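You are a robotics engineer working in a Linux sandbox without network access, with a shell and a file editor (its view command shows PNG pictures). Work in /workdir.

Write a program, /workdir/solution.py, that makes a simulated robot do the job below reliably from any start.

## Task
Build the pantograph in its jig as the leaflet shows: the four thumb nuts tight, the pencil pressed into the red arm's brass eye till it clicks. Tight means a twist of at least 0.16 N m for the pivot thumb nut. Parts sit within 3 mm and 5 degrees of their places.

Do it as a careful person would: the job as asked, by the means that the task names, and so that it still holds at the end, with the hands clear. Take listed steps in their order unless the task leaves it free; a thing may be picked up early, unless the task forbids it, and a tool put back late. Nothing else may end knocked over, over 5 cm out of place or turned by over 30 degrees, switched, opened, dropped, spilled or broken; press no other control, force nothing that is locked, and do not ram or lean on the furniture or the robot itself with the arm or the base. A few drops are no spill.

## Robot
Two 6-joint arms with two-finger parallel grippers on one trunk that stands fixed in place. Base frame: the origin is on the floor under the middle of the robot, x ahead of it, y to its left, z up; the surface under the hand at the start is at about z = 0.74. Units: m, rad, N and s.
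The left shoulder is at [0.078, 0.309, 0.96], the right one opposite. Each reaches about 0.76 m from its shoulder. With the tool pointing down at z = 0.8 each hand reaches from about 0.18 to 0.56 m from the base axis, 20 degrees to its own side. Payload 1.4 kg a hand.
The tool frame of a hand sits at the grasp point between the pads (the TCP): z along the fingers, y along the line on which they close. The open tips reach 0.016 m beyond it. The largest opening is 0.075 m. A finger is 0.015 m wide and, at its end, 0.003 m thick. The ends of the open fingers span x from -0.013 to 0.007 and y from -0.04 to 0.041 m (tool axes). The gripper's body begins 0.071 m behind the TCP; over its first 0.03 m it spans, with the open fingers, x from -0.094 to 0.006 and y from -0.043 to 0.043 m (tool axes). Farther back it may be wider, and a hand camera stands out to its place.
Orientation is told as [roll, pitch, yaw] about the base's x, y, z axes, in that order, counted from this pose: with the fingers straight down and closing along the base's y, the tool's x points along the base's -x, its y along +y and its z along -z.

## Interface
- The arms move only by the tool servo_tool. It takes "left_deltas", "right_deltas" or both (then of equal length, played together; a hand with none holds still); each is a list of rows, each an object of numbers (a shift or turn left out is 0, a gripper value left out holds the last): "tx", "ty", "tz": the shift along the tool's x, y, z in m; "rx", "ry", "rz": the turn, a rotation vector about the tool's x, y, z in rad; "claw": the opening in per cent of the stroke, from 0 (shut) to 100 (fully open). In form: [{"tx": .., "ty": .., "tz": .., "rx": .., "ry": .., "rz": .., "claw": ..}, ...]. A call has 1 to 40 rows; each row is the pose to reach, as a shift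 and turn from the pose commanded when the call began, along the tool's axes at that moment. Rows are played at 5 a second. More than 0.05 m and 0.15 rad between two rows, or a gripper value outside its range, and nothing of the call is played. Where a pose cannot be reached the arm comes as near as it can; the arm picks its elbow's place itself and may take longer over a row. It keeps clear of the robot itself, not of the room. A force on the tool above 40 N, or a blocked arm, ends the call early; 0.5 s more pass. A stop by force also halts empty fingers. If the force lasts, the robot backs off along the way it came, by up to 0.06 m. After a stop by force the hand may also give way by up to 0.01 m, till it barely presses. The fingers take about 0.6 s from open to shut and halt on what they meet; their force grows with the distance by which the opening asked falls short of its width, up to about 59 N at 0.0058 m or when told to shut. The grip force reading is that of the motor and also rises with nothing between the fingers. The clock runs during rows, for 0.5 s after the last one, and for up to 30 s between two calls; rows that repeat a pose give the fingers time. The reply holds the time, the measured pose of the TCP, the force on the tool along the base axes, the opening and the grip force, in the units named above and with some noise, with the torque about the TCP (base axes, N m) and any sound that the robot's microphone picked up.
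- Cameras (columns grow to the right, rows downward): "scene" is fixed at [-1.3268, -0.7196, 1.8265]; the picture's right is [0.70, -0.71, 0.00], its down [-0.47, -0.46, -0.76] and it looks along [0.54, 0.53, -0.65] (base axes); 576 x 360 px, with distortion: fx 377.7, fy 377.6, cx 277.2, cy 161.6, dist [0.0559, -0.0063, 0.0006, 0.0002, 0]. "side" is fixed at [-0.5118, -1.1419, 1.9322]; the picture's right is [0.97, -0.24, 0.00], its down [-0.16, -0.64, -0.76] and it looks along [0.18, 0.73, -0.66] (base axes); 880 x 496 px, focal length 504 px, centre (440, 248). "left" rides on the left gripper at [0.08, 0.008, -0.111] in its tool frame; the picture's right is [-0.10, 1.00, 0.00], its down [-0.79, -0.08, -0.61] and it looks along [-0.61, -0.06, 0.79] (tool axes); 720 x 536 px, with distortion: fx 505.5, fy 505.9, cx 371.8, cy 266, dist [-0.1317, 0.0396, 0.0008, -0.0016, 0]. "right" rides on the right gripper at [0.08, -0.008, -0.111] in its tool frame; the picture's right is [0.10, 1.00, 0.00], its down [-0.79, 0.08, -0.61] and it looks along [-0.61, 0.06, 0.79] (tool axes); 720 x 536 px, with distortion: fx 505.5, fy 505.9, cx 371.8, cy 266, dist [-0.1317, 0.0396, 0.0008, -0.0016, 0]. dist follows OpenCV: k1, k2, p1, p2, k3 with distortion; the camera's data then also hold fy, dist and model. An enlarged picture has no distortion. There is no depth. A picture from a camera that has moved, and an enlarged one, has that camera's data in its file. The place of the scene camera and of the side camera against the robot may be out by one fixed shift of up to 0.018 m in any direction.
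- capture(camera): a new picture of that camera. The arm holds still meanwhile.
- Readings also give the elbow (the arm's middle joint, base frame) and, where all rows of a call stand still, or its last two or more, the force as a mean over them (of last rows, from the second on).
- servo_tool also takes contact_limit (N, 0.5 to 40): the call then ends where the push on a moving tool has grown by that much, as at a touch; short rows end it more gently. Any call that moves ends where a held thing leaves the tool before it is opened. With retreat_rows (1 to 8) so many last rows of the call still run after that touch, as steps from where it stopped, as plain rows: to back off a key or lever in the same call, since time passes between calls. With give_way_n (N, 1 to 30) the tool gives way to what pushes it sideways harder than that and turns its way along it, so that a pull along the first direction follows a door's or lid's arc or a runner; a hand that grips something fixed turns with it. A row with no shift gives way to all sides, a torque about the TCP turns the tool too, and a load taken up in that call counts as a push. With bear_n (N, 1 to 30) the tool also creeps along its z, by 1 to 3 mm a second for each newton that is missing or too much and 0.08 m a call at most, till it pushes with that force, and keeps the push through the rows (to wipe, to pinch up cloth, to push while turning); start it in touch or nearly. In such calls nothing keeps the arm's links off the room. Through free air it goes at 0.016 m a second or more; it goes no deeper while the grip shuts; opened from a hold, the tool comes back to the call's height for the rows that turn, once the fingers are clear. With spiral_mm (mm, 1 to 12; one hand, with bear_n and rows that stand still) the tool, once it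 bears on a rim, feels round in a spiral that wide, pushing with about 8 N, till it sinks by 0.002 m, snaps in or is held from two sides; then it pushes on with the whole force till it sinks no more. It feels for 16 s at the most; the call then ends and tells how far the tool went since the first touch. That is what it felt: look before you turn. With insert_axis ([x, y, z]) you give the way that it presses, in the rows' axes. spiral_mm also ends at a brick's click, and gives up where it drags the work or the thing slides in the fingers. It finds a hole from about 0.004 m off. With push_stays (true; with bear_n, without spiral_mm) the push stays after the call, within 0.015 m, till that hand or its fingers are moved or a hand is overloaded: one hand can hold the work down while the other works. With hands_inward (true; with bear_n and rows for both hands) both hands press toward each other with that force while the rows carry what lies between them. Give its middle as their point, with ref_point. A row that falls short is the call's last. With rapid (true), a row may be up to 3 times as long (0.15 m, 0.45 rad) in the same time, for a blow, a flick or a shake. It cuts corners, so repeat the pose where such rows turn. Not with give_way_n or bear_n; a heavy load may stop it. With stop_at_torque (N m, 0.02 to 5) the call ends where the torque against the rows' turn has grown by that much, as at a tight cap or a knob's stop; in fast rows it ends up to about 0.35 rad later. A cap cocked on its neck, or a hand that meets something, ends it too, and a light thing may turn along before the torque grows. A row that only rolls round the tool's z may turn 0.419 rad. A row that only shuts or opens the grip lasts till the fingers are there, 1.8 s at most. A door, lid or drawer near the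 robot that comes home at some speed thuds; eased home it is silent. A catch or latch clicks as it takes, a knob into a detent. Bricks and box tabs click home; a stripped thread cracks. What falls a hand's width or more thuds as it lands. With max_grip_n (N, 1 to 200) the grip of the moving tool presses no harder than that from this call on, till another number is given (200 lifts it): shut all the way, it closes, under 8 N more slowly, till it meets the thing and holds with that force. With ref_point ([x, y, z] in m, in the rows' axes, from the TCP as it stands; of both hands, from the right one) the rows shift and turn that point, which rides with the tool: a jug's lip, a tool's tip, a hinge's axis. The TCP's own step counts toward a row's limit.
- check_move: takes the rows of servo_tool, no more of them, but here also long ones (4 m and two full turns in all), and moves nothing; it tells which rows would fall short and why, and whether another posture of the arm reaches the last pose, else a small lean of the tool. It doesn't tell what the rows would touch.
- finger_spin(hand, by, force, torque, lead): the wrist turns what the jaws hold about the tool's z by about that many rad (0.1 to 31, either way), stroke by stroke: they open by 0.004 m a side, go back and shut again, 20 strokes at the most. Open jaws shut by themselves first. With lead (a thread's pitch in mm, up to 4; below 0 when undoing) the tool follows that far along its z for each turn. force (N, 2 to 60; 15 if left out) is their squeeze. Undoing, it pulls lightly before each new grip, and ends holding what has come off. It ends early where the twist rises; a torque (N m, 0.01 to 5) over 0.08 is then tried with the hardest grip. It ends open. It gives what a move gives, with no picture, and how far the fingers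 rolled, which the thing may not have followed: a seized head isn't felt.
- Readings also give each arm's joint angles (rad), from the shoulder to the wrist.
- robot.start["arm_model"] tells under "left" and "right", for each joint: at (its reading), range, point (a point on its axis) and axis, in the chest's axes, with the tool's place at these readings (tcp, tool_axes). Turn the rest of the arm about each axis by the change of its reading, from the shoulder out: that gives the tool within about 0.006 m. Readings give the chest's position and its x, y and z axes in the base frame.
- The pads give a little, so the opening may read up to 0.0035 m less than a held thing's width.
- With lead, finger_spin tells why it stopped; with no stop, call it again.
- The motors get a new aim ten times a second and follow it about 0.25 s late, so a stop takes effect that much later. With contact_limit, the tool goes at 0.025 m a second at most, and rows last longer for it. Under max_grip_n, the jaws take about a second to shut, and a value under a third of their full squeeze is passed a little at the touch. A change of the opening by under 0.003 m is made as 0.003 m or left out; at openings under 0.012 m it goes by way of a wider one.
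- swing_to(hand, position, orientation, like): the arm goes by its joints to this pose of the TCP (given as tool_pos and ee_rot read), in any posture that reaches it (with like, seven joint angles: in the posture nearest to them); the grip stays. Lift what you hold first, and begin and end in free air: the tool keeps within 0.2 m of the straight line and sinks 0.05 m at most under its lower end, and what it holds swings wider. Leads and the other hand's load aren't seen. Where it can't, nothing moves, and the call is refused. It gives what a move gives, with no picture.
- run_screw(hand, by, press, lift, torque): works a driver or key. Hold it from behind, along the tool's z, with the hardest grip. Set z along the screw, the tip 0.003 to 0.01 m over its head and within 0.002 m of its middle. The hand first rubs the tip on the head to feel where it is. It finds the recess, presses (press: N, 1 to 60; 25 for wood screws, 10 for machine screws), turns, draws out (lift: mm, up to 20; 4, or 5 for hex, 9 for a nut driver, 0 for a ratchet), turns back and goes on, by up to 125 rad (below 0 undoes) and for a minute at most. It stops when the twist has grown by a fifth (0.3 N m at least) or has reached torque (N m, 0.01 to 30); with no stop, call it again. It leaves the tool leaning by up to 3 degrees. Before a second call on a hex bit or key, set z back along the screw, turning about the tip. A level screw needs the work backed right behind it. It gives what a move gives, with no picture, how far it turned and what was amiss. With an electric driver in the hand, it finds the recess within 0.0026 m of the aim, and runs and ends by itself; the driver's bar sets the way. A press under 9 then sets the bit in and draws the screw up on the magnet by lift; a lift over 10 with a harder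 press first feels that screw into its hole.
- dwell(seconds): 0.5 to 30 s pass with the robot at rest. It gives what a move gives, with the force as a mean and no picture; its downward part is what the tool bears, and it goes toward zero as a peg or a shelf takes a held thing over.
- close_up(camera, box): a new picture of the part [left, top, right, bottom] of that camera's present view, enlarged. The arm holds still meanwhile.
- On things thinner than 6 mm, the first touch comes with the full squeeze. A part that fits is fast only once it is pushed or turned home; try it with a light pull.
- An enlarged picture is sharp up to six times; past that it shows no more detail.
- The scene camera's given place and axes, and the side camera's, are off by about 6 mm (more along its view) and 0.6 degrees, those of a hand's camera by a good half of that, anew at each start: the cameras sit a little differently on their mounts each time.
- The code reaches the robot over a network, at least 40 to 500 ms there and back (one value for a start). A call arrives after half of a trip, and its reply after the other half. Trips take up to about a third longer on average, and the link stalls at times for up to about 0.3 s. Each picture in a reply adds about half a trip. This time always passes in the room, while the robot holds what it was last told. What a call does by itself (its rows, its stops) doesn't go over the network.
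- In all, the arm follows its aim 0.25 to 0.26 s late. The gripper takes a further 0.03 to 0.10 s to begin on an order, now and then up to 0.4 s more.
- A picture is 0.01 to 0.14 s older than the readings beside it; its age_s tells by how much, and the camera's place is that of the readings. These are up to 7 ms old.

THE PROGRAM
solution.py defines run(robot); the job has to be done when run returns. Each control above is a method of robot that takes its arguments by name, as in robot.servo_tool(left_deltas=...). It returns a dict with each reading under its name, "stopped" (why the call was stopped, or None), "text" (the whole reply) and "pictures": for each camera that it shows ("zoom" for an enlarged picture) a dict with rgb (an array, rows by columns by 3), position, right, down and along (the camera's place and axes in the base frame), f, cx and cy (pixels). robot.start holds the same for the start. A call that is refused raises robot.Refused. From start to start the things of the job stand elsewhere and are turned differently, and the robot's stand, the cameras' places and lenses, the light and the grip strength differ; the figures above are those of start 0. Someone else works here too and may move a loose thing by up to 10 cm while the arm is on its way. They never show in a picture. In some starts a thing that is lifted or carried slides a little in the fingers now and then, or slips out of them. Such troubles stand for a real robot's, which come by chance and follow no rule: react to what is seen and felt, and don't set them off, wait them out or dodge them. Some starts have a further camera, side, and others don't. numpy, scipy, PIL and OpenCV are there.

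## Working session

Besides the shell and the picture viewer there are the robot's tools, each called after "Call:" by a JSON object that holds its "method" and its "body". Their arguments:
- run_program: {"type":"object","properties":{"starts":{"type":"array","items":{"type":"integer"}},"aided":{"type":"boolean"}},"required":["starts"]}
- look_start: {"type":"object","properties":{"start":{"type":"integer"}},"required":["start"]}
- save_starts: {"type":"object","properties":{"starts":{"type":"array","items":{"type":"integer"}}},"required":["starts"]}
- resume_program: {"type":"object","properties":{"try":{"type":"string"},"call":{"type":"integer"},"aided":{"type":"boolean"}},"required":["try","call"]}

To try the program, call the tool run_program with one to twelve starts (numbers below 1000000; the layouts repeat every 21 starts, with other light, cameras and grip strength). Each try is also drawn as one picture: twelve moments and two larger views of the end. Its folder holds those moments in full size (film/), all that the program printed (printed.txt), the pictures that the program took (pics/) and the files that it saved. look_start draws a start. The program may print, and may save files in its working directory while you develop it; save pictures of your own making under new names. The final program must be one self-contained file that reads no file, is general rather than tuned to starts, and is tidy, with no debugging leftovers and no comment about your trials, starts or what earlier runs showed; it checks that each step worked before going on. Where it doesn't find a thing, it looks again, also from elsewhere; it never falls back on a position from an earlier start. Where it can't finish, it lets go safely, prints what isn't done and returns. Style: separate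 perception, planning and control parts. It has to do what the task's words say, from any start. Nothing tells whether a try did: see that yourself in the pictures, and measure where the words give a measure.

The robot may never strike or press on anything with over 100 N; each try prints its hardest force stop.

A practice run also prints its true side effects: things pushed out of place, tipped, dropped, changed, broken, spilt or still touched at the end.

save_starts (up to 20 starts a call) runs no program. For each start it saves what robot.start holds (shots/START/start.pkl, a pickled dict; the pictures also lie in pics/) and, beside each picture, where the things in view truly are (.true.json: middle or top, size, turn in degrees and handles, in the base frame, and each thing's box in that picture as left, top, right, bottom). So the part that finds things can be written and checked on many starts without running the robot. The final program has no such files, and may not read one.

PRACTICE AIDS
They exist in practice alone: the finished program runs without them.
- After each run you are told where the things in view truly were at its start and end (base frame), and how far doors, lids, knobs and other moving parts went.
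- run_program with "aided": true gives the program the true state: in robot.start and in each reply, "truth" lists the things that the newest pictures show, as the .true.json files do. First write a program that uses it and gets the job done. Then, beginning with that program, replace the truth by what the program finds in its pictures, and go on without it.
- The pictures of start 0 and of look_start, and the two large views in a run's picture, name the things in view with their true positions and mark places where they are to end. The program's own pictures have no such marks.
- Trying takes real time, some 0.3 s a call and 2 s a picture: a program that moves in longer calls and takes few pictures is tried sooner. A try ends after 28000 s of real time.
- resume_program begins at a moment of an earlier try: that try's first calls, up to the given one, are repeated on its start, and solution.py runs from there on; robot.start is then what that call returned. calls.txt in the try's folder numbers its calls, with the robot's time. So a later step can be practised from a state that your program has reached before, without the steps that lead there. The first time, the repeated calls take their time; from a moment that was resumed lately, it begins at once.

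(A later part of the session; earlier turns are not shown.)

```bash
cd /workdir; wc -l src/*.py; cat src/10_geometry.py src/15_shapes.py src/20_things.py src/25_robot.py
```

```text
   150 src/10_geometry.py
   156 src/15_shapes.py
    91 src/20_things.py
   108 src/25_robot.py
   177 src/30_vision.py
    72 src/35_jig.py
   217 src/40_parts.py
    80 src/45_calibration.py
   238 src/50_scene.py
    62 src/60_terrain.py
    87 src/62_grasps.py
   273 src/64_planner.py
   222 src/70_arm.py
   243 src/80_worker.py
   151 src/85_skills.py
   269 src/90_job.py
  2596 total
import contextlib
import copy
import functools
import itertools
from collections import Counter, namedtuple

import cv2
import numpy as np
from scipy.spatial import ConvexHull
from scipy.spatial.transform import Rotation

# ----------------------------------------------------------------------------
# Geometry. Poses are 4 x 4 matrices, twists are (shift, turn) in a pose's own axes.
# ----------------------------------------------------------------------------

X, Y, Z = np.eye(3)
DOWN = np.diag([-1.0, 1.0, -1.0])


def unit(v):
    v = np.asarray(v, float)
    return v / (np.linalg.norm(v, axis=-1, keepdims=True) + 1e-12)


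def norm(v):
    return float(np.linalg.norm(v))


def wrap(angle, period=2 * np.pi):
    return (angle + period / 2) % period - period / 2


def rot(vector):
    return cv2.Rodrigues(np.asarray(vector, float))[0]


def rotvec(R):
    return Rotation.from_matrix(R).as_rotvec()


def rx(a):
    c, s = np.cos(a), np.sin(a)
    return np.array([[1, 0, 0], [0, c, -s], [0, s, c]])


def ry(a):
    c, s = np.cos(a), np.sin(a)
    return np.array([[c, 0, s], [0, 1, 0], [-s, 0, c]])


def rz(a):
    c, s = np.cos(a), np.sin(a)
    return np.array([[c, -s, 0], [s, c, 0], [0, 0, 1]])


def pose(t=(0, 0, 0), R=None):
    T = np.eye(4)
    T[:3, 3] = t
    if R is not None:
        T[:3, :3] = R
    return T


def inv(T):
    return pose(-T[:3, :3].T @ T[:3, 3], T[:3, :3].T)


def apply(T, points):
    return np.asarray(points, float) @ T[:3, :3].T + T[:3, 3]


def shifted(T, shift):
    return pose(T[:3, 3] + shift, T[:3, :3])


def turned(T, vector, about):
    """T turned by a rotation vector about a point, both in the outer frame."""
    R = rot(vector)
    return pose(about + R @ (T[:3, 3] - about), R @ T[:3, :3])


def between(start, end, share):
    turn = rotvec(end[:3, :3] @ start[:3, :3].T)
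    return pose(start[:3, 3] + (end - start)[:3, 3] * share, rot(turn * share) @ start[:3, :3])


def from_twist(twist):
    return pose(twist[:3], rot(twist[3:]))


def to_twist(T):
    return np.r_[T[:3, 3], rotvec(T[:3, :3])]


def adjoint(T):
    """Carries twists from T's own axes to the outer frame."""
    R = T[:3, :3]
    return np.block([[R, np.cross(T[:3, 3], R.T).T], [np.zeros((3, 3)), R]])


def spread(shift, turn):
    """Covariance of a twist from its standard deviations."""
    return np.diag(np.r_[np.ones(3) * shift, np.ones(3) * turn] ** 2)


def heading(v):
    return float(np.arctan2(v[1], v[0]))


def level(angle):
    return np.array([np.cos(angle), np.sin(angle), 0.0])


def angle_between(a, b):
    return float(np.arccos(np.clip(unit(a) @ unit(b), -1, 1)))


def box_corners(low, high):
    return np.array(list(itertools.product(*zip(low, high))), float)


class Solid:
    """A convex body, as its corners and its faces: inside, normals @ point < offsets."""

    def __init__(self, corners):
        self.corners = np.array(corners, float)
        planes = np.unique(np.round(ConvexHull(self.corners).equations, 7), axis=0)
        self.normals, self.offsets = planes[:, :3], -planes[:, 3]
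        self.middle = self.corners.mean(0)
        self.radius = np.linalg.norm(self.corners - self.middle, axis=1).max()

    def at(self, T):
        other = object.__new__(Solid)
        other.corners, other.middle, other.radius = apply(T, self.corners), apply(T, self.middle), self.radius
        other.normals = self.normals @ T[:3, :3].T
        other.offsets = self.offsets + other.normals @ T[:3, 3]
        return other

    def distance(self, points):
        """How far points lie outside at least; negative inside."""
        return (points @ self.normals.T - self.offsets).max(-1)

    def hides(self, points, eye, grow=0.0):
        """Whether the body lies between each point and the eye."""
        room = self.offsets + grow - points @ self.normals.T
        rate = (eye - points) @ self.normals.T
        share = room / np.where(abs(rate) < 1e-12, 1e-12, rate)
        enter = np.where(rate <= -1e-12, share, 0).max(-1)
        leave = np.where(rate > -1e-12, share, 1).min(-1)
        return enter < leave
# ----------------------------------------------------------------------------
# Shapes, and the edges that they show to an eye
# ----------------------------------------------------------------------------

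Edges = namedtuple("Edges", "point tangent inward colour")
ANY, DARK, LIGHT = (0, 0, 0), (-1, -1, -1), (1, 1, 1)


def join(parts):
    return Edges(*(np.concatenate(column) for column in zip(*parts)))


def some(edges, keep):
    return Edges(*(column[keep] for column in edges))


def moved(edges, T):
    R = T[:3, :3]
    return Edges(apply(T, edges.point), edges.tangent @ R.T, edges.inward @ R.T, edges.colour)


def line_edges(a, b, inward, count, colour=ANY, trim=0.1):
    """Samples of a straight edge. colour is how the inside differs from the outside, if known."""
    a, b = np.array(a, float), np.array(b, float)
    along = np.linspace(trim, 1 - trim, count)[:, None]
    return Edges(a + (b - a) * along, *(np.tile(unit(v), (count, 1)) for v in (b - a, inward, colour)))


def outline_edges(corners, count, colour=ANY, trim=0.15):
    corners = np.array(corners, float)
    middle = corners.mean(0)
    return join([line_edges(a, b, middle - (a + b) / 2, count, colour, trim)
                 for a, b in zip(corners, np.roll(corners, -1, 0))])


def ring_edges(centre, radius, count, colour=ANY):
    a = (np.arange(count) + 0.5) / count * 2 * np.pi
    out = np.c_[np.cos(a), np.sin(a), 0 * a]
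    return Edges(centre + radius * out, np.cross(Z, out), -out, np.tile(unit(colour), (count, 1)))


def square(centre, side):
    return centre + side / 2 * np.array([[-1, -1, 0], [1, -1, 0], [1, 1, 0], [-1, 1, 0]])


class Block:
    """A box about the z axis, with rounded edges."""

    def __init__(self, stuff, length, width, bottom, top, colour=ANY, rounding=0.0, creases=False):
        self.stuff = stuff
        self.centre = Z * (bottom + top) / 2
        self.half = np.array([length, width, top - bottom]) / 2
        self.colour, self.rounding, self.creases = colour, rounding, creases
        self.solid = Solid(box_corners(self.centre - self.half, self.centre + self.half))

    def edges(self, eye):
        core, parts = self.half - self.rounding, []
        for k, a, b in itertools.product(range(3), (-1, 1), (-1, 1)):
            i, j = (k + 1) % 3, (k + 2) % 3
            axis, first, second = np.eye(3)[k], a * np.eye(3)[i], b * np.eye(3)[j]
            middle = self.centre + (first + second) * core
            facing = [(eye - middle) @ side > self.rounding for side in (first, second)]
            if facing[0] != facing[1]:
                out, colour = unit(np.cross(axis, eye - middle)), self.colour
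                out *= np.sign(out @ (first + second))
            elif facing[0] and self.creases:
                out, colour = unit(first + second), ANY
            else:
                continue
            middle = middle + out * self.rounding
            inward = -out if facing[0] != facing[1] else first - second
            count = int(np.clip(core[k] / 0.001, 3, 30))
            parts.append(line_edges(middle - axis * core[k], middle + axis * core[k], inward, count, colour,
                                    min(0.25, 0.0008 / core[k])))
        return join(parts)


class Round:
    """A cylinder or cone about the z axis. ends tells which of its two rims show as edges."""

    def __init__(self, stuff, bottom, top, lower, upper=None, colour=ANY, ends=(True, True), creases=False):
        self.stuff = stuff
        self.rims = ((bottom, lower), (top, lower if upper is None else upper))
        self.colour, self.ends, self.creases = colour, ends, creases
        self.solid = Solid(np.vstack([ring_edges(Z * z, max(r, 1e-4), 12).point for z, r in self.rims]))

    def edges(self, eye):
        (bottom, lower), (top, upper) = self.rims
        slope = (upper - lower) / (top - bottom)
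        limit = (lower + slope * (eye[2] - bottom)) / max(norm(eye[:2]), 1e-6)
        parts = [line_edges(X, Y, Z, 0)]
        if abs(limit) < 1:
            for side in (-1, 1):
                out = level(heading(eye) + side * np.arccos(limit))
                parts.append(line_edges(Z * bottom + out * lower, Z * top + out * upper, -out,
                                        int(np.clip((top - bottom) / 0.0018, 1, 20)), self.colour, 0.15))
        for (z, radius), sign, shown in zip(self.rims, (-1, 1), self.ends):
            if shown:
                ring = ring_edges(Z * z, radius, int(np.clip(radius / 0.0004, 8, 36)), self.colour)
                wall = -ring.inward @ level(heading(eye)) > limit
                if (eye[2] - z) * sign > 0:
                    parts.append(some(ring, ~wall | self.creases))
                else:
                    parts.append(some(ring._replace(inward=ring.inward * 0.1 - sign * Z), wall))
        return join(parts)


class Mark:
    """A round hole or rim in a top face."""
    solid = None

    def __init__(self, centre, radius):
        self.centre = np.array(centre, float)
        self.ring = ring_edges(self.centre, radius, int(np.clip(radius / 0.0003, 14, 36)))

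    def edges(self, eye):
        return some(self.ring, np.full(len(self.ring.point), unit(eye - self.centre)[2] > 0.2))


def skin(solid, spacing):
    """Points all over a body's surface."""
    points = []
    for triangle in solid.corners[ConvexHull(solid.corners).simplices]:
        count = int(np.linalg.norm(triangle - np.roll(triangle, 1, 0), axis=1).max() / spacing * 1.5) + 1
        points += [np.array([i, j, count - i - j]) @ triangle / count for i in range(count + 1) for j in range(count + 1 - i)]
    points = np.vstack([solid.corners, points])
    first = np.unique(np.round(points / spacing), axis=0, return_index=True)[1]
    return points[np.union1d(first, np.arange(len(solid.corners)))]


class Shape:
    """Pieces that make up a thing. Its true edges may lie off theirs by the roughness."""

    def __init__(self, *pieces, roughness=0.0002):
        self.pieces, self.roughness = pieces, roughness
        self.solids = [piece.solid for piece in pieces if piece.solid]
        self.corners = np.vstack([solid.corners for solid in self.solids])
        self.skin = np.vstack([skin(solid, 0.006) for solid in self.solids])
        self.middle = (self.corners.min(0) + self.corners.max(0)) / 2

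    def fine_skin(self):
        return np.vstack([skin(solid, 0.002) for solid in self.solids])

    def edges(self, eye):
        parts = []
        for piece in self.pieces:
            edges = piece.edges(eye)
            for solid in self.solids:
                if solid is not piece.solid:
                    edges = some(edges, ~solid.hides(edges.point, eye, -0.0002))
            parts.append(edges)
        return join(parts)

    def at(self, T):
        return [solid.at(T) for solid in self.solids]
# ----------------------------------------------------------------------------
# The things of the job. The jig's frame lies on its top, in the tracer post's socket.
# A part's frame lies in the middle of its underside.
# ----------------------------------------------------------------------------

TABLE = 0.74
JIG_THICKNESS = 0.02
PITCH = 0.14
RISE = PITCH * np.sin(np.radians(50))
SEAT = {"tracer": np.array([0, 0, 0.0]), "left": np.array([RISE, 0.09, 0]),
        "right": np.array([RISE, -0.09, 0]), "far": np.array([2 * RISE, 0, 0]),
        "anchor": np.array([0, 0.18, 0]), "pencil": np.array([0, -0.18, 0])}
POST_SEATS = ("far", "left", "right", "tracer")
BOARD = np.array([[RISE - 0.135, -0.215, 0], [RISE + 0.135, -0.215, 0],
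                  [RISE + 0.135, 0.215, 0], [RISE - 0.135, 0.215, 0]])
SCREWS = np.array([[-0.01475, 0.09, 0], [-0.01475, -0.09, 0], [RISE + 0.12, 0.2, 0], [RISE + 0.12, -0.2, 0]])
PROP = pose((0.040, -0.146, 0), rz(np.radians(40)))
WORK_AREA = np.array([[-0.2, -0.56], [0.48, 0.54]])
CLUTTER_HEIGHT = 0.22

SHOULDER = 0.030
STUD_TOP = 0.054
ARM_THICKNESS = 0.006
NUT_HEIGHT = 0.014
NUT_WIDTH = 0.026
WHEEL = 0.009
REST_TOP = TABLE + 0.016


def stud(top, chamfer, tip):
    return (Round("steel", SHOULDER, top - chamfer, 0.00275, ends=(False, False)),
            Round("steel", top - chamfer, top, 0.00275, tip, ends=(False, True)))


def bar(stuff, holes, eye=()):
    """An arm with holes at the given pitches from its middle, and perhaps the two rims of an eye."""
    rims = [(hole, 0.0033) for hole in holes] + [(1, radius) for radius in eye]
    return Shape(Block(stuff, -2 * PITCH * holes[0] + 0.024, 0.018, 0, ARM_THICKNESS),
                 *(Mark((PITCH * hole, 0, ARM_THICKNESS), radius) for hole, radius in rims))


COLLAR = 0.041
PENCIL = (Round("gold", COLLAR, 0.056, 0.008, creases=True), Round("gold", 0.015, COLLAR, 0.00375, ends=(False, False)),
          Round("gold", 0.056, 0.081, 0.00375, ends=(False, True), creases=True),
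          Round("wood", 0, 0.015, 0.0003, 0.00375, creases=True))
SHAPES = {
    "pivot post": Shape(Block("black", 0.0177, 0.0177, 0.008, SHOULDER, DARK, 0.0008),
                        Round("white", 0.002, 0.008, 0.0042, 0.005, ends=(False, False)),
                        Round("white", 0, 0.002, 0.002, 0.0042, ends=(False, False)), *stud(STUD_TOP, 0.0012, 0.0018)),
    "tracer post": Shape(Block("gold", 0.0177, 0.0177, 0.008, SHOULDER, ANY, 0.0008),
                         Round("steel", 0, 0.008, 0.0001, 0.0042, ends=(False, False)), *stud(STUD_TOP, 0.0012, 0.0018)),
    "anchor block": Shape(Block("teal", 0.032, 0.032, 0, SHOULDER, ANY, 0.0008, creases=True), *stud(0.046, 0.002, 0.0016)),
    "thumb nut": Shape(Round("white", 0.0045, NUT_HEIGHT, 0.0128, ends=(True, False)),
                       Round("white", 0, 0.0045, 0.008, ends=(True, False)),
                       Mark(Z * NUT_HEIGHT, 0.01225), Mark(Z * NUT_HEIGHT, 0.0039), roughness=0.00025),
    "anchor arm": bar("yellow", (-1, 0, 1)),
    "link arm": bar("blue", (-0.5, 0.5)),
    "pencil arm": bar("red", (-1, 0), eye=(0.004, 0.0085)),
    "pencil": Shape(*PENCIL),
    "pencil in stand": Shape(*PENCIL, Block("brown", 0.044, 0.044, -0.003, 0.041)),
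    "pencil stand": Shape(Block("brown", 0.044, 0.044, -0.003, 0.041)),
    "post holder": Shape(Block("brown", 0.1, 0.13, 0, 0.018)),
    "board": Shape(Block("wood", 0.27, 0.43, -JIG_THICKNESS, 0)),
    "rail": Shape(Block("brown", 0.016, 0.06, -0.008, 0)),
    "prop": Shape(Block("brown", 0.024, 0.03, 0, 0.02, DARK)),
}
BARS = ("anchor arm", "link arm", "pencil arm")
POSTS = ("pivot post", "tracer post")


SEATED = -0.016
LOWER, UPPER, TOP = SEATED + SHOULDER + ARM_THICKNESS * np.arange(3)
Step = namedtuple("Step", "name kind place studs")


def bar_step(name, kind, height, *studs, end=None):
    first, last = SEAT[end or studs[0]], SEAT[studs[-1]]
    return Step(name, kind, pose((first + last) / 2 + Z * height, rz(heading(first - last))), studs)


NUT_STEPS = [Step(seat + " nut", "thumb nut", pose(SEAT[seat] + Z * TOP), (seat,)) for seat in POST_SEATS]
LEAFLET = (
    [Step(seat, "pivot post", pose(SEAT[seat] + Z * SEATED), ()) for seat in ("far", "left", "right")],
    [Step(seat, kind, pose(SEAT[seat] + Z * SEATED), ()) for seat, kind in (("anchor", "anchor block"), ("tracer", "tracer post"))],
    [bar_step("yellow arm", "anchor arm", LOWER, "anchor", "left", "far"),
     bar_step("lower link", "link arm", LOWER, "tracer", "right")],
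    [bar_step("red arm", "pencil arm", UPPER, "right", "far", end="pencil"),
     bar_step("upper link", "link arm", UPPER, "tracer", "left")],
    NUT_STEPS,
    [Step("pencil", "pencil", pose(SEAT["pencil"] + Z * (TOP - COLLAR)), ())],
    [Step(step.studs[0] + " joint", "joint", step.place, step.studs) for step in NUT_STEPS])
# ----------------------------------------------------------------------------
# The robot: its gripper's shape and its arms' kinematics
# ----------------------------------------------------------------------------

STROKE = 0.075
FINGER_PIECES = [np.array(points) / 1000 for points in (
    [(7.3, 0, 12.8), (7.3, 2.2, 12.8), (-7, 0, 15), (-7, 3, 15), (7.5, 0, -16), (7.5, 7, -16),
     (-31, 0, -16), (-31, 6, -16)],
    [(7.5, 0, -16), (7.5, 7, -16), (-31, 0, -16), (-31, 6, -16), (8, 0, -71), (8, 24, -71), (8, 24, -55),
     (-66, 0, -50), (-66, 8, -50), (-94, 0, -66), (-94, 12, -66)])]
FINGER_SOLIDS = {side: [Solid(piece * (1, side, 1)) for piece in FINGER_PIECES] for side in (-1, 1)}
PALM = Solid(box_corners((-0.096, -0.048, -0.105), (0.010, 0.048, -0.068)))
RAIL = Solid(box_corners((-0.02, -0.075, -0.09), (0.011, 0.075, -0.066)))
WRIST = Solid(box_corners((-0.085, -0.04, -0.21), (-0.005, 0.04, -0.105)))
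CAMERA_BODY = Solid(box_corners((-0.016, -0.02, -0.022), (0.008, 0.02, 0.003))).at(pose((0.08, 0, -0.111), ry(-0.657)))
HAND_OUTLINE = np.vstack([skin(PALM, 0.03), skin(RAIL, 0.03), skin(WRIST, 0.04), skin(CAMERA_BODY, 0.03),
                          box_corners((0, -0.045, -0.03), (0, 0.045, 0.015))])

HARD_RANGE = np.array([[-2.58, 3.01], [-1.53, 2.05], [0.45, 3.05], [-1.53, 1.53], [0.04, 3.1], [-2.05, 2.05]])
JOINT_RANGE = HARD_RANGE + np.outer([0.03, 0.05, 0.08, 0.04, 0.04, 0.04], [1, -1])
LINKS = np.array([(0.02, 0, 0), (0, 0, 0.264), (-0.06, 0, 0.245), (0, 0, 0.074), (0, 0, 0), (0.044, 0, 0.1663)])
LINK_MASSES = ((1, 1.4, (0, 0, 0.13)), (2, 1.0, (-0.05, 0, 0.12)), (3, 0.45, (0, 0, 0.05)),
               (4, 0.4, (0, 0, 0)), (5, 0.8, (0, 0, 0.07)))


def fingers(opening):
    return [solid.at(pose(Y * side * opening / 2)) for side in (-1, 1) for solid in FINGER_SOLIDS[side]]


def finger_edges(opening):
    """The fingers' outer front edges and their ends, in the tool's frame."""
    parts = []
    for side in (-1, 1):
        tip, knee, bend, root = (np.array([(7.25, 1.57, 12.8), (7.3, 6.8, -16.4), (7.5, 7.2, -16.4), (7.55, 23.3, -54.9)])
                                 / 1000 + Y * opening / 2) * (1, side, 1)
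        parts += [line_edges(tip, knee, -side * Y, 14, DARK, 0.08), line_edges(bend, root, -side * Y, 14, DARK, 0.12),
                  line_edges(tip, tip - side * Y * 0.002, -Z, 3, DARK, 0.3)]
    return join(parts)


def tool_turn(yaw, lean):
    """Fingers down, then leaning ahead by lean with the camera behind and low, then turned by yaw."""
    return rz(yaw) @ ry(-lean) @ DOWN


class Chain:
    """An arm's six joints, as the motors' readings have them."""

    def __init__(self, side, shoulder):
        self.side, self.shoulder = side, np.array(shoulder, float)
        self.axes = np.array([Z * side, Y, Y, Y, X * side, Z * side])

    def frames(self, q):
        s, T, frames = self.side, pose(self.shoulder), []
        for R, link in zip((rz(s * q[0]), ry(q[1]), ry(q[2]), ry(q[3]), rx(s * (q[4] - np.pi / 2)), rz(s * q[5])), LINKS):
            frames.append(pose(T[:3, 3], T[:3, :3] @ R))
            T = pose(apply(frames[-1], link), frames[-1][:3, :3])
        return np.array(frames + [T])

    def tool(self, q):
        return self.frames(q)[6]

    def jacobian(self, q, point=(0, 0, 0)):
        """How a point of the tool shifts and turns with each joint, in the base's axes."""
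        frames = self.frames(q)
        axes = np.einsum("jab,jb->ja", frames[:6, :3, :3], self.axes)
        return np.vstack([np.cross(axes, apply(frames[6], point) - frames[:6, :3, 3]).T, axes.T])

    def weight(self, q):
        """The torque of the arm's own weight on each joint."""
        frames = self.frames(q)
        axes = np.einsum("jab,jb->ja", frames[:6, :3, :3], self.axes)
        torque = np.zeros(6)
        for link, mass, centre in LINK_MASSES:
            arm = apply(frames[link], centre) - frames[:6, :3, 3]
            torque += 9.81 * mass * (arm[:, 0] * axes[:, 1] - arm[:, 1] * axes[:, 0]) * (np.arange(6) <= link)
        return torque

    def body_room(self, q):
        """How far the hand is from the plate and the foot on which the arm stands."""
        x, y, z = (apply(self.tool(q), HAND_OUTLINE) - self.shoulder).T
        plate = np.maximum.reduce([x - 0.12, -self.side * y - 0.148, abs(z + 0.1265) - 0.0075])
        return min(plate.min(), np.maximum(np.hypot(x, y) - 0.05, z - 0.051).min())

    def joints(self, T):
        """Joint angles for tool poses. A pose out of reach gives a straight elbow."""
        R = T[..., :3, :3]
        wrist = T[..., :3, 3] - R @ LINKS[5] - self.shoulder
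        azimuth = np.arctan2(wrist[..., 1], wrist[..., 0])
        c, s = np.cos(azimuth)[..., None], np.sin(azimuth)[..., None]
        out, across, up = c * R[..., 0, :] + s * R[..., 1, :], c * R[..., 1, :] - s * R[..., 0, :], R[..., 2, :]
        pitch = np.arctan2(out[..., 2], up[..., 2]) % (2 * np.pi)
        c, s = np.cos(pitch)[..., None], np.sin(pitch)[..., None]
        first, last = c * out - s * up, s * out + c * up
        roll, spin = np.arctan2(-across[..., 2], last[..., 2]), np.arctan2(-first[..., 1], first[..., 0])
        r = np.hypot(wrist[..., 0], wrist[..., 1]) - LINKS[0, 0] - LINKS[3, 2] * np.sin(pitch)
        z = wrist[..., 2] - LINKS[3, 2] * np.cos(pitch)
        upper, lower = LINKS[1, 2], norm(LINKS[2])
        bend = np.arccos(np.clip((r * r + z * z - upper ** 2 - lower ** 2) / (2 * upper * lower), -1, 1))
        shoulder = np.arctan2(r, z) - np.arctan2(lower * np.sin(bend), upper + lower * np.cos(bend))
        elbow = bend + np.arctan2(-LINKS[2, 0], LINKS[2, 2])
        return np.stack([self.side * azimuth, shoulder, elbow, pitch - shoulder - elbow,
                         self.side * roll + np.pi / 2, self.side * spin], -1)


def joint_room(q):
    """How far the joints are from their nearest limit."""
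    return np.minimum(q - JOINT_RANGE[:, 0], JOINT_RANGE[:, 1] - q).min(-1)
```

```bash
cd /workdir; cat src/70_arm.py src/80_worker.py
```

```text
# ----------------------------------------------------------------------------
# Control: one arm. Its joints are springs with friction, so each is aimed past its goal.
# ----------------------------------------------------------------------------

STIFFNESS = np.array([80, 75, 80, 10, 10, 10.0])
LAG = np.array([6.5, 8, 9, 12, 12.5, 12]) / 1000
LAG_BY_LOAD = np.array([0, 1.7, 1.2, 4, 4, 0]) / 1000
SAG_BY_LOAD = np.array([0, -0.3, -0.5, 2, 0, 0]) / 1000
SCATTER = np.array([1.8, 3.5, 5, 3, 2.2, 2.2]) / 1000
SHOULDER_JOINT = np.eye(6)[1]
HOME = np.array([-0.6, 0.0, 1.55, 1.35, np.pi / 2, 0])
SUBSETS = np.array(list(itertools.product((False, True), repeat=6)))


class Trouble(Exception):
    """A step did not go as planned."""


class Stop(Trouble):
    """The robot ended a move early."""


def servo_row(step, opening):
    row = dict(zip(("tx", "ty", "tz", "rx", "ry", "rz"), map(float, to_twist(step))))
    return row if opening is None else dict(row, claw=float(np.clip(100 * opening / STROKE, 0, 100)))


def fewest_joints(J, miss):
    """A step of the joints against a miss. Each joint that moves adds its scatter, so few are used."""
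    options = []
    for subset in SUBSETS[1:]:
        step, used = np.zeros(6), J[:, subset]
        step[subset] = np.linalg.solve(used.T @ used + np.eye(subset.sum()) / 0.05 ** 2, used.T @ miss)
        options.append((norm(miss - J @ step) ** 2 + norm(used * SCATTER[subset]) ** 2 + 0.01 * subset.sum(), step))
    return min(options, key=lambda option: option[0])[1]


class Arm:
    def __init__(self, robot, name):
        start = robot.start
        self.robot, self.name = robot, name
        first, second = start["arm_model"][name]["point"][:2]
        self.chain = Chain(-1 if name == "left" else 1, np.add(start["chest position"], [*first[:2], second[2]]))
        self.q, self.slack, self.clicked = np.delete(start[name + "_joint angles"], 2), np.zeros(6), False
        self.read(start)
        self.aim = self.q.copy()
        mount = inv(self.chain.tool(self.q)) @ reported_pose(start["pictures"][name])
        self.calibration = Calibration(self.chain, mount)
        self.held = self.hold = self.grasp = self.taken_at = self.last_picture = None
        self.home, self.parked, self.in_step, self.troubles = HOME, False, True, []

    @property
    def pose(self):
        return self.calibration.tool(self.q, self.slack)

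    @property
    def load(self):
        """The pose of the held thing."""
        return self.pose @ self.hold

    @property
    def empty(self):
        return self.opening < 0.002

    def spans(self, width):
        """Whether the shut fingers have something of this width between them."""
        return abs(self.opening + 0.001 - width) < 0.003

    def read(self, reply, route=()):
        """Takes in a reply's readings. route is the way that the joints were meant to come."""
        q = np.delete(reply[self.name + "_joint angles"], 2)
        T = self.chain.tool(q)
        R = Rotation.from_euler("xyz", reply[self.name + "_ee_rot"]).as_matrix() @ DOWN
        miss = np.r_[reply[self.name + "_tool_pos"] - T[:3, 3], rotvec(R @ T[:3, :3].T)]
        weight = np.r_[5, 5, 5, 1, 1, 1]
        J = self.chain.jacobian(q) * weight[:, None]
        self.arrive(q + np.linalg.solve(J.T @ J + np.eye(6), J.T @ (miss * weight)), route)
        self.opening = reply[self.name + "_opening"]
        self.push = reply[self.name + "_contact_force"][2]
        self.clicked |= any(word in str(reply.get("heard")) for word in ("click", "snap"))

    def arrive(self, q, route=()):
        slack = np.clip(self.slack - (q - self.q) / PLAY, -1, 1)
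        for point in route:
            slack = np.where(abs(q - point) > 0.012, np.sign(point - q), slack)
        self.q, self.slack = q, slack

    def picture(self, box=None):
        if box is None:
            data = self.robot.capture(camera=self.name)["pictures"][self.name]
        else:
            data = self.robot.close_up(camera=self.name, box=[int(side) for side in box])["pictures"]["zoom"]
        self.arrive(self.chain.joints(reported_pose(data) @ inv(self.calibration.mount)))
        self.last_picture = data
        return data

    def play(self, aims, opening=None, route=(), **options):
        """Plays joint aims as rows, with further rows where a step is too long. There is one opening, or one for each aim."""
        steps, last, pace = [], self.aim, 2 if options.get("rapid") else 1
        for aim, width in zip(np.clip(aims, *HARD_RANGE.T), np.broadcast_to(opening, len(aims))):
            speeds = [self.chain.jacobian(q) @ (aim - last) for q in (last, (last + aim) / 2, aim)]
            count = int(max(max(norm(v[:3]) / 0.046, norm(v[3:]) / 0.14) for v in speeds) / pace) + 1
            steps += [(q, width) for q in np.linspace(last, aim, count + 1)[1:]]
            last = aim
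        while steps:
            batch, steps, origin = steps[:40], steps[40:], inv(self.chain.tool(self.aim))
            rows = [servo_row(origin @ self.chain.tool(aim), width) for aim, width in batch]
            reply = self.robot.servo_tool(**{self.name + "_deltas": rows}, **options)
            self.aim = batch[-1][0]
            self.read(reply, route)
            if reply["stopped"] or "out of reach" in reply["text"]:
                self.synchronise()
                raise Stop(f"the {self.name} arm was stopped: {reply['stopped'] or 'out of reach'}")

    def synchronise(self):
        """Rows count from the commanded pose, which stops and shortfalls change: this sets it outright."""
        self.aim = np.clip(self.q + self.lead(self.q, 0), *HARD_RANGE.T)
        T = self.chain.tool(self.aim)
        orientation = Rotation.from_matrix(T[:3, :3] @ DOWN).as_euler("xyz")
        self.in_step = False
        with contextlib.suppress(self.robot.Refused):
            self.read(self.robot.swing_to(hand=self.name, position=T[:3, 3].tolist(), orientation=orientation.tolist(),
                                          like=np.insert(self.aim, 2, 0).tolist()))
            self.in_step = True

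    def lead(self, q, direction):
        """How far past its goal each joint has to be aimed; direction runs from -1 to 1."""
        load = self.chain.weight(q)
        return SAG_BY_LOAD * load + direction * (LAG + LAG_BY_LOAD * abs(load))

    def run(self, route, opening=None, forces=None, point=(0, 0, 0), fingers_first=False, **options):
        """Takes the joints along a route. forces, one for each step, are to act at a point of the tool.

        Where the fingers open first, the arm stops pushing before they do.
        """
        trail, aims, pause = self.q, [], []
        for k, q in enumerate(route):
            trail = q - np.clip(q - trail, -0.004, 0.004)
            direction = (q - trail) / 0.004
            aims.append(q + self.lead(q, direction) + self.calibration.x[Calibration.SLACK] * direction)
            if forces is not None:
                aims[-1] = aims[-1] + self.chain.jacobian(q, point)[:3].T @ forces[k] / STIFFNESS
        aims += aims[-1:]
        if fingers_first:
            pause = [self.q + self.lead(self.q, 0)] * (2 if opening > self.opening else 0)
            aims = (pause[:1] or [self.aim]) + aims
        self.play(pause + aims, [None] * len(pause) + [opening] * len(aims), route[:-1], **options)

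    def lowering(self, drop, point):
        """A route on which the shoulder alone lowers a point of the tool."""
        turn = -drop / self.chain.jacobian(self.q, point)[2, 1]
        return [self.q + SHOULDER_JOINT * turn * k for k in ((0.3, 0.65, 1, 1) if drop else (0,))]

    def work(self, stages, point, drop=0.0):
        """Lowers the held thing by drop, then takes it through stages.

        A stage is the thing's pose (None to stay), the force at its point by then, and a number of rows.
        """
        point = apply(self.hold, point)
        route = self.lowering(drop, point)
        forces = [0 * Z] * len(route)
        start = self.calibration.tool(route[-1], self.slack) @ self.hold
        for T, force, count in stages:
            shares = np.linspace(0, 1, count + 1)[1:]
            route += [route[-1] if T is None else self.calibration.motors(between(start, T, k) @ inv(self.hold))
                      for k in shares]
            forces += [forces[-1] + (force - forces[-1]) * k for k in shares]
            start = start if T is None else T
        self.run(route, forces=forces, point=point)

    def line(self, T, step=0.02):
        """The joints' route for a straight move of the tool."""
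        start, miss = self.pose, self.miss(T)
        count = int(max(norm(miss[:3]), 0.3 * norm(miss[3:])) / step) + 1
        return [self.calibration.motors(between(start, T, k)) for k in np.linspace(0, 1, count + 1)[1:]]

    def move(self, T, step=0.02, **options):
        self.run(self.line(T, step), **options)

    def rise(self, height, step=0.012, start=None, **options):
        """Raises the tool, and draws it in where the arm would come too near to being straight."""
        T = shifted(self.pose if start is None else start, Z * height)
        inward = unit((self.chain.shoulder - T[:3, 3]) * (1, 1, 0))
        while self.calibration.motors(T)[2] < min(JOINT_RANGE[2, 0], self.q[2]):
            T = shifted(T, inward * 0.002)
        self.move(T, step, **options)

    def miss(self, T, point=(0, 0, 0)):
        """The shift of a point of the tool and the turn that are left to reach T, in the base's axes."""
        now = self.pose
        return np.r_[apply(T, point) - apply(now, point), rotvec(T[:3, :3] @ now[:3, :3].T)]

    def settle(self, T, within, point=(0, 0, 0), landing=False, tries=8):
        """Nudges the joints till the tool is within the given shifts and turns of T.

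        When landing, it is enough that the shoulder alone can bring it there.
        """
        for attempt in range(tries + 1):
            miss, J = self.miss(T, point), self.chain.jacobian(self.q, point)
            if landing:
                arc = J[:, 1] / J[2, 1]
                miss, J = miss - arc * miss[2], J - np.outer(arc, J[2])
            miss, J = miss / within, J / within[:, None]
            if norm(miss) < 1 + 0.1 * attempt or attempt == tries:
                return norm(miss)
            step = fewest_joints(J, miss)
            direction = np.sign(step) * (abs(step) > 0.0005)
            step += self.calibration.x[Calibration.SLACK] * (self.slack + direction) * abs(direction)
            aim = self.q + step + self.lead(self.q, direction)
            self.play([aim + direction * np.clip((self.aim + 0.7 * step - aim) * direction, 0, 0.015)])

    def poise(self, T, point, within, height=0.005):
        """Brings the held thing, or else the tool, over T so that the shoulder alone can lower it there. Tells how far."""
        tool, point = (T @ inv(self.hold), apply(self.hold, point)) if self.held else (T, point)
        q = self.calibration.motors(tool)
        self.move(self.calibration.tool(q + SHOULDER_JOINT * height / self.chain.jacobian(q, point)[2, 1], 0), 0.008)
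        self.settle(tool, within, point, landing=True)
        return -self.miss(tool, point)[2]

    def grip(self, opening, force=200):
        self.run([], opening, fingers_first=True, max_grip_n=force)

# ----------------------------------------------------------------------------
# Control: looking around, going about, and taking things
# ----------------------------------------------------------------------------

STOCK = {"pivot post": 3, "tracer post": 1, "anchor block": 1, "anchor arm": 1, "link arm": 2, "pencil arm": 1,
         "thumb nut": 4, "pencil in stand": 1, "post holder": 1}
LOOKOUTS = {"right": ((-0.07, -0.32), (0.08, -0.38), (0.27, -0.34), (0.29, -0.1), (-0.03, -0.1)),
            "left": ((0.29, 0.03), (0.1, 0.34), (-0.03, 0.05))}
SMALL_KINDS = tuple(kind for kind in STOCK if kind not in BARS)
GRASP_WITHIN = np.array([0.0015, 0.0015, 0.0015, 0.03, 0.03, 0.03])


def kinds_like(kind):
    """The kinds that are looked for together with one."""
    return BARS if kind in BARS else SMALL_KINDS + ("pencil",) * (kind == "pencil")


def zoom_box(picture, point, scale):
    """The part of a whole picture that shows a point's surroundings at a given number of pixels per metre."""
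    size = np.array([picture.width, picture.height])
    half = size / 2 * np.clip(picture.scale(point) / scale, 0.2, 1)
    centre = np.clip(picture.project(point), half, size - half)
    return np.r_[centre - half, centre + half]


class Worker:
    def __init__(self, robot):
        self.arms = [Arm(robot, "right"), Arm(robot, "left")]
        self.scene = Scene()
        self.random = np.random.default_rng(0)

    def look(self, arm):
        picture = self.scene.view(arm, arm.picture())
        self.scene.locate_hand(arm, picture)
        return picture

    def look_closely(self, arm, picture, point, scale):
        if scale < 1.3 * picture.scale(point):
            return picture
        return self.scene.view(arm, arm.picture(zoom_box(picture, point, scale)))

    def clear_way(self, arm):
        for other in self.arms:
            if other is not arm and not other.parked:
                self.park(other)

    def travel(self, arm, goal, opening=None):
        """Takes a hand to the goal's joint angles, with the other one out of the way."""
        self.clear_way(arm)
        self.fly(arm, goal, opening)

    def fly(self, arm, goal, opening=None):
        if arm.parked or not arm.in_step:
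            arm.synchronise()
        arm.parked = False
        route = [goal] if self.scene.jig is None or arm.calibration.last_fix is None else transit(
            arm, Terrain(self.scene, arm.held), goal, max(arm.opening, opening or 0))
        arm.run(route, opening)

    def park(self, arm):
        self.fly(arm, arm.home)
        arm.parked = True

    def go_and_look(self, arm, point, distance=0.33, yaws=None, opening=STROKE, steepness=(0, 1)):
        terrain = Terrain(self.scene, arm.held) if arm.calibration.last_fix else None
        goal = view_pose(arm, terrain, point, distance, yaws, steepness)
        if goal is None:
            return None
        self.travel(arm, goal, None if arm.held else opening)
        return self.look(arm)

    def calibrate(self, arm):
        """Finds the jig with an arm's camera, and the fingers in front of it."""
        side = -arm.chain.side
        spots = [(x, y, TABLE) for x in (0.45, 0.36, 0.56) for y in (0.1, 0.33, -0.08, 0.22)]
        if self.scene.jig is not None:
            spots = 4 * [apply(self.scene.jig, (0.08, 0.05 * side, 0))]
        for spot in spots:
            self.go_and_look(arm, spot + self.random.uniform(-1, 1, 3) * (0.03, 0.03, 0), 0.38)
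            if arm.calibration.last_fix:
                break
        else:
            raise Trouble(f"the {arm.name} camera does not find the jig")
        for turn in (0.5, -0.4, 0):
            pictures = []
            for opening, swing in ((STROKE, turn), (0, -turn)):
                spot = apply(self.scene.jig, (0.05, 0.09 * side, 0))
                self.go_and_look(arm, spot, 0.27, [heading(spot - arm.chain.shoulder) + swing], opening)
                pictures.append((arm.last_picture, arm.opening))
            if locate_fingers(arm, pictures):
                return
        raise Trouble(f"the {arm.name} camera does not find the fingers")

    def survey(self, arms, kinds, enough):
        """Looks over the table, then from other sides and with the fingers otherwise, till enough is found."""
        first = not self.scene.things
        for variation, opening in ((not first, STROKE), (1, 0), (1, STROKE)):
            for arm, (x, y) in ((arm, spot) for arm in arms for spot in LOOKOUTS[arm.name]):
                if variation and enough():
                    return
                dx, dy, turn = self.random.uniform(-1, 1, 3) * (0.05, 0.05, 0.8) * variation
                point = apply(self.scene.jig, (x + dx, y + dy, -JIG_THICKNESS))
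                yaws = heading(point - arm.chain.shoulder) + turn + np.linspace(-0.3, 0.3, 3)
                picture = self.go_and_look(arm, point, yaws=yaws, opening=opening) or self.go_and_look(arm, point)
                if picture is not None:
                    self.scene.search(arm, picture, kinds)

    def prepare(self):
        for arm in self.arms:
            raised = shifted(arm.pose, Z * (1.04 - arm.pose[2, 3]))
            arm.run([np.clip(arm.calibration.motors(raised), *JOINT_RANGE.T), arm.home])
            arm.parked = True
        for arm in self.arms[::-1]:
            self.calibrate(arm)
        self.survey(self.arms, STOCK, lambda: all(len(self.scene.loose(kind)) >= count for kind, count in STOCK.items()))

    def inspect(self, arm, thing, tool=None):
        """Searches a thing's neighbourhood from close by, from the side on which it is to be taken. Tells what it saw."""
        yaw = heading(thing.middle - arm.chain.shoulder) if tool is None else heading(tool[:3, 1]) - np.pi / 2
        yaws = yaw + (0, 0.6, -0.6)[thing.misses % 3] + np.linspace(-0.3, 0.3, 5)
        distance = 0.3 if thing.kind in BARS else 0.21
        picture = (self.go_and_look(arm, thing.middle, distance, yaws, steepness=(0.68, 1))
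                   or self.go_and_look(arm, thing.middle, distance, steepness=(0.68, 1)))
        score, thing.score, seen = thing.score, 0, []
        if picture is not None:
            picture = self.look_closely(arm, picture, thing.middle, 500 / distance)
            seen = self.scene.search(arm, picture, kinds_like(thing.kind))
        if thing not in seen:
            thing.score = score
            self.scene.doubt(thing)
        return seen

    def seek(self, kinds, point, enough):
        """Searches round a point from several sides, till enough is found."""
        arm = self.nearest_arm(point)
        for turn, distance in ((0, 0.33), (0.6, 0.28), (-0.6, 0.28)):
            if not enough():
                yaws = heading(point - arm.chain.shoulder) + turn + np.linspace(-0.2, 0.2, 3)
                picture = self.go_and_look(arm, point, distance, yaws)
                if picture is not None:
                    self.scene.search(arm, picture, kinds)

    def nearest_arm(self, point):
        return min(self.arms, key=lambda arm: norm(point - arm.chain.shoulder) + 0.05 * arm.parked)

    def examine(self, arm, thing):
        """Measures a loose thing between the open fingers."""
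        picture = self.look(arm)
        if thing.kind not in BARS:
            picture = self.look_closely(arm, picture, thing.middle, 4300)
        fit = self.scene.measure(picture, self.scene.materials(arm, picture), thing)
        if fit and fit.support < 0.5:
            self.scene.doubt(thing)
            raise Trouble(f"the {thing.kind} is not where it was")
        if fit:
            thing.pose = fit.pose

    def take_hold(self, thing, move):
        arm, grasp = move.arm, move.grasp
        opening, pad = grasp.width + FINGER_ROOM, apply(inv(grasp.tool), grasp.point)
        self.travel(arm, arm.calibration.motors(shifted(thing.pose @ grasp.tool, Z * HOVER)), opening)
        arm.move(shifted(thing.pose @ grasp.tool, Z * 0.022), 0.012)
        self.examine(arm, thing)
        target = thing.pose @ grasp.tool
        arm.settle(shifted(target, Z * 0.02), GRASP_WITHIN * (1.5, 1.5, 4, 1.5, 1.5, 1.5), pad)
        arm.run(arm.lowering(arm.poise(target, pad, GRASP_WITHIN, 0.006), pad))
        arm.grip(0)
        if arm.empty or not (grasp.rough or arm.spans(grasp.width)):
            width = arm.opening
            arm.grip(max(opening, width + FINGER_ROOM))
            raise Trouble(f"the fingers closed to {width:.4f} m on the {thing.kind}")
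        slip = to_twist(inv(arm.pose @ pose(pad)) @ target @ pose(pad)) * (1, 0, 1, 0, 1, 0)
        arm.held, arm.grasp, arm.hold = thing, grasp, pose(pad) @ from_twist(slip) @ pose(-pad) @ inv(grasp.tool)
        arm.taken_at = thing.pose

    def pick(self, thing, move):
        self.take_hold(thing, move)
        tool = thing.pose @ move.grasp.tool
        if thing.kind == "pencil in stand":
            self.scene.things.append(Thing("pencil stand", thing.pose))
            thing.kind = "pencil"
            move.arm.rise(0.06, 0.005, tool)
        else:
            move.arm.rise(HOVER, start=tool)

    def drag(self, thing, plan):
        """Draws a thing nearer with the fingertips on its top. An upright one is only brushed, as it will topple."""
        arm, tip, planned = plan.press.arm, plan.press.tip, thing.middle
        self.travel(arm, arm.calibration.motors(shifted(plan.tools[0], Z * 0.025)), 0)
        self.examine(arm, thing)
        tools = [shifted(tool, thing.middle - planned - Z * 0.008) for tool in plan.tools]
        route = arm.lowering(arm.poise(tools[0], tip, GRASP_WITHIN, 0.018), tip)
        force = 0 if thing.pose[2, 2] > 0.9 else 2.5
        arm.run(route + [arm.calibration.motors(tool) for tool in tools[:1] + tools], point=tip,
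                forces=np.outer([0] * len(route) + [0.5] + [1] * len(tools), -Z * force))
        thing.pose = shifted(thing.pose, apply(tools[-1], tip) - apply(tools[0], tip))
        arm.rise(HOVER)

    def lean_on(self, plan, force=8):
        """Sets the shut fingertips on the work, and leaves them pressing on it."""
        arm = plan.arm
        self.fly(arm, arm.calibration.motors(shifted(plan.tool, Z * HOVER)), 0)
        self.look(arm)
        route = arm.lowering(arm.poise(plan.tool, plan.tip, GRASP_WITHIN, 0.01), plan.tip)
        arm.run(route + route[-1:] * 4, forces=np.outer([0] * len(route) + [0.3, 0.7, 1, 1], -Z * force), point=plan.tip)

    def press(self, point):
        """Presses a point of the work down. Tells which arm did it."""
        plan = plan_press(self.scene, self.arms, point)
        if plan is None:
            raise Trouble("no hand can press the work down")
        self.clear_way(plan.arm)
        self.lean_on(plan)
        plan.arm.rise(HOVER)
        return plan.arm

    def check_hold(self, arm):
        """Measures the hand against the jig, and the held thing against the hand."""
        if arm.empty:
            raise Trouble(f"the {arm.held.kind} slipped out of the fingers")
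        picture = self.look(arm)
        if arm.grasp.rough:
            return
        data = arm.last_picture
        if arm.held.kind not in BARS:
            data = arm.picture(zoom_box(picture, apply(arm.held.pose, arm.held.shape.middle), 6000))
        fit = locate_held(arm, data)
        if fit.support > 0.55:
            arm.hold = fit.pose

    def carry(self, arm, goal):
        """Brings the held thing over a goal, and measures how it is held."""
        self.travel(arm, arm.calibration.motors(shifted(goal, Z * 0.04) @ inv(arm.hold)))
        self.check_hold(arm)

    def let_go(self, arm):
        arm.held.pose, arm.held = arm.load, None
        arm.grip(arm.grasp.width + FINGER_ROOM)
        arm.rise(HOVER)

    def lay_down(self, arm, goal):
        arm.work([(shifted(goal, Z * 0.008), 0 * Z, 4), (shifted(goal, -Z * 0.002), 0 * Z, 4)], arm.held.shape.middle)
```

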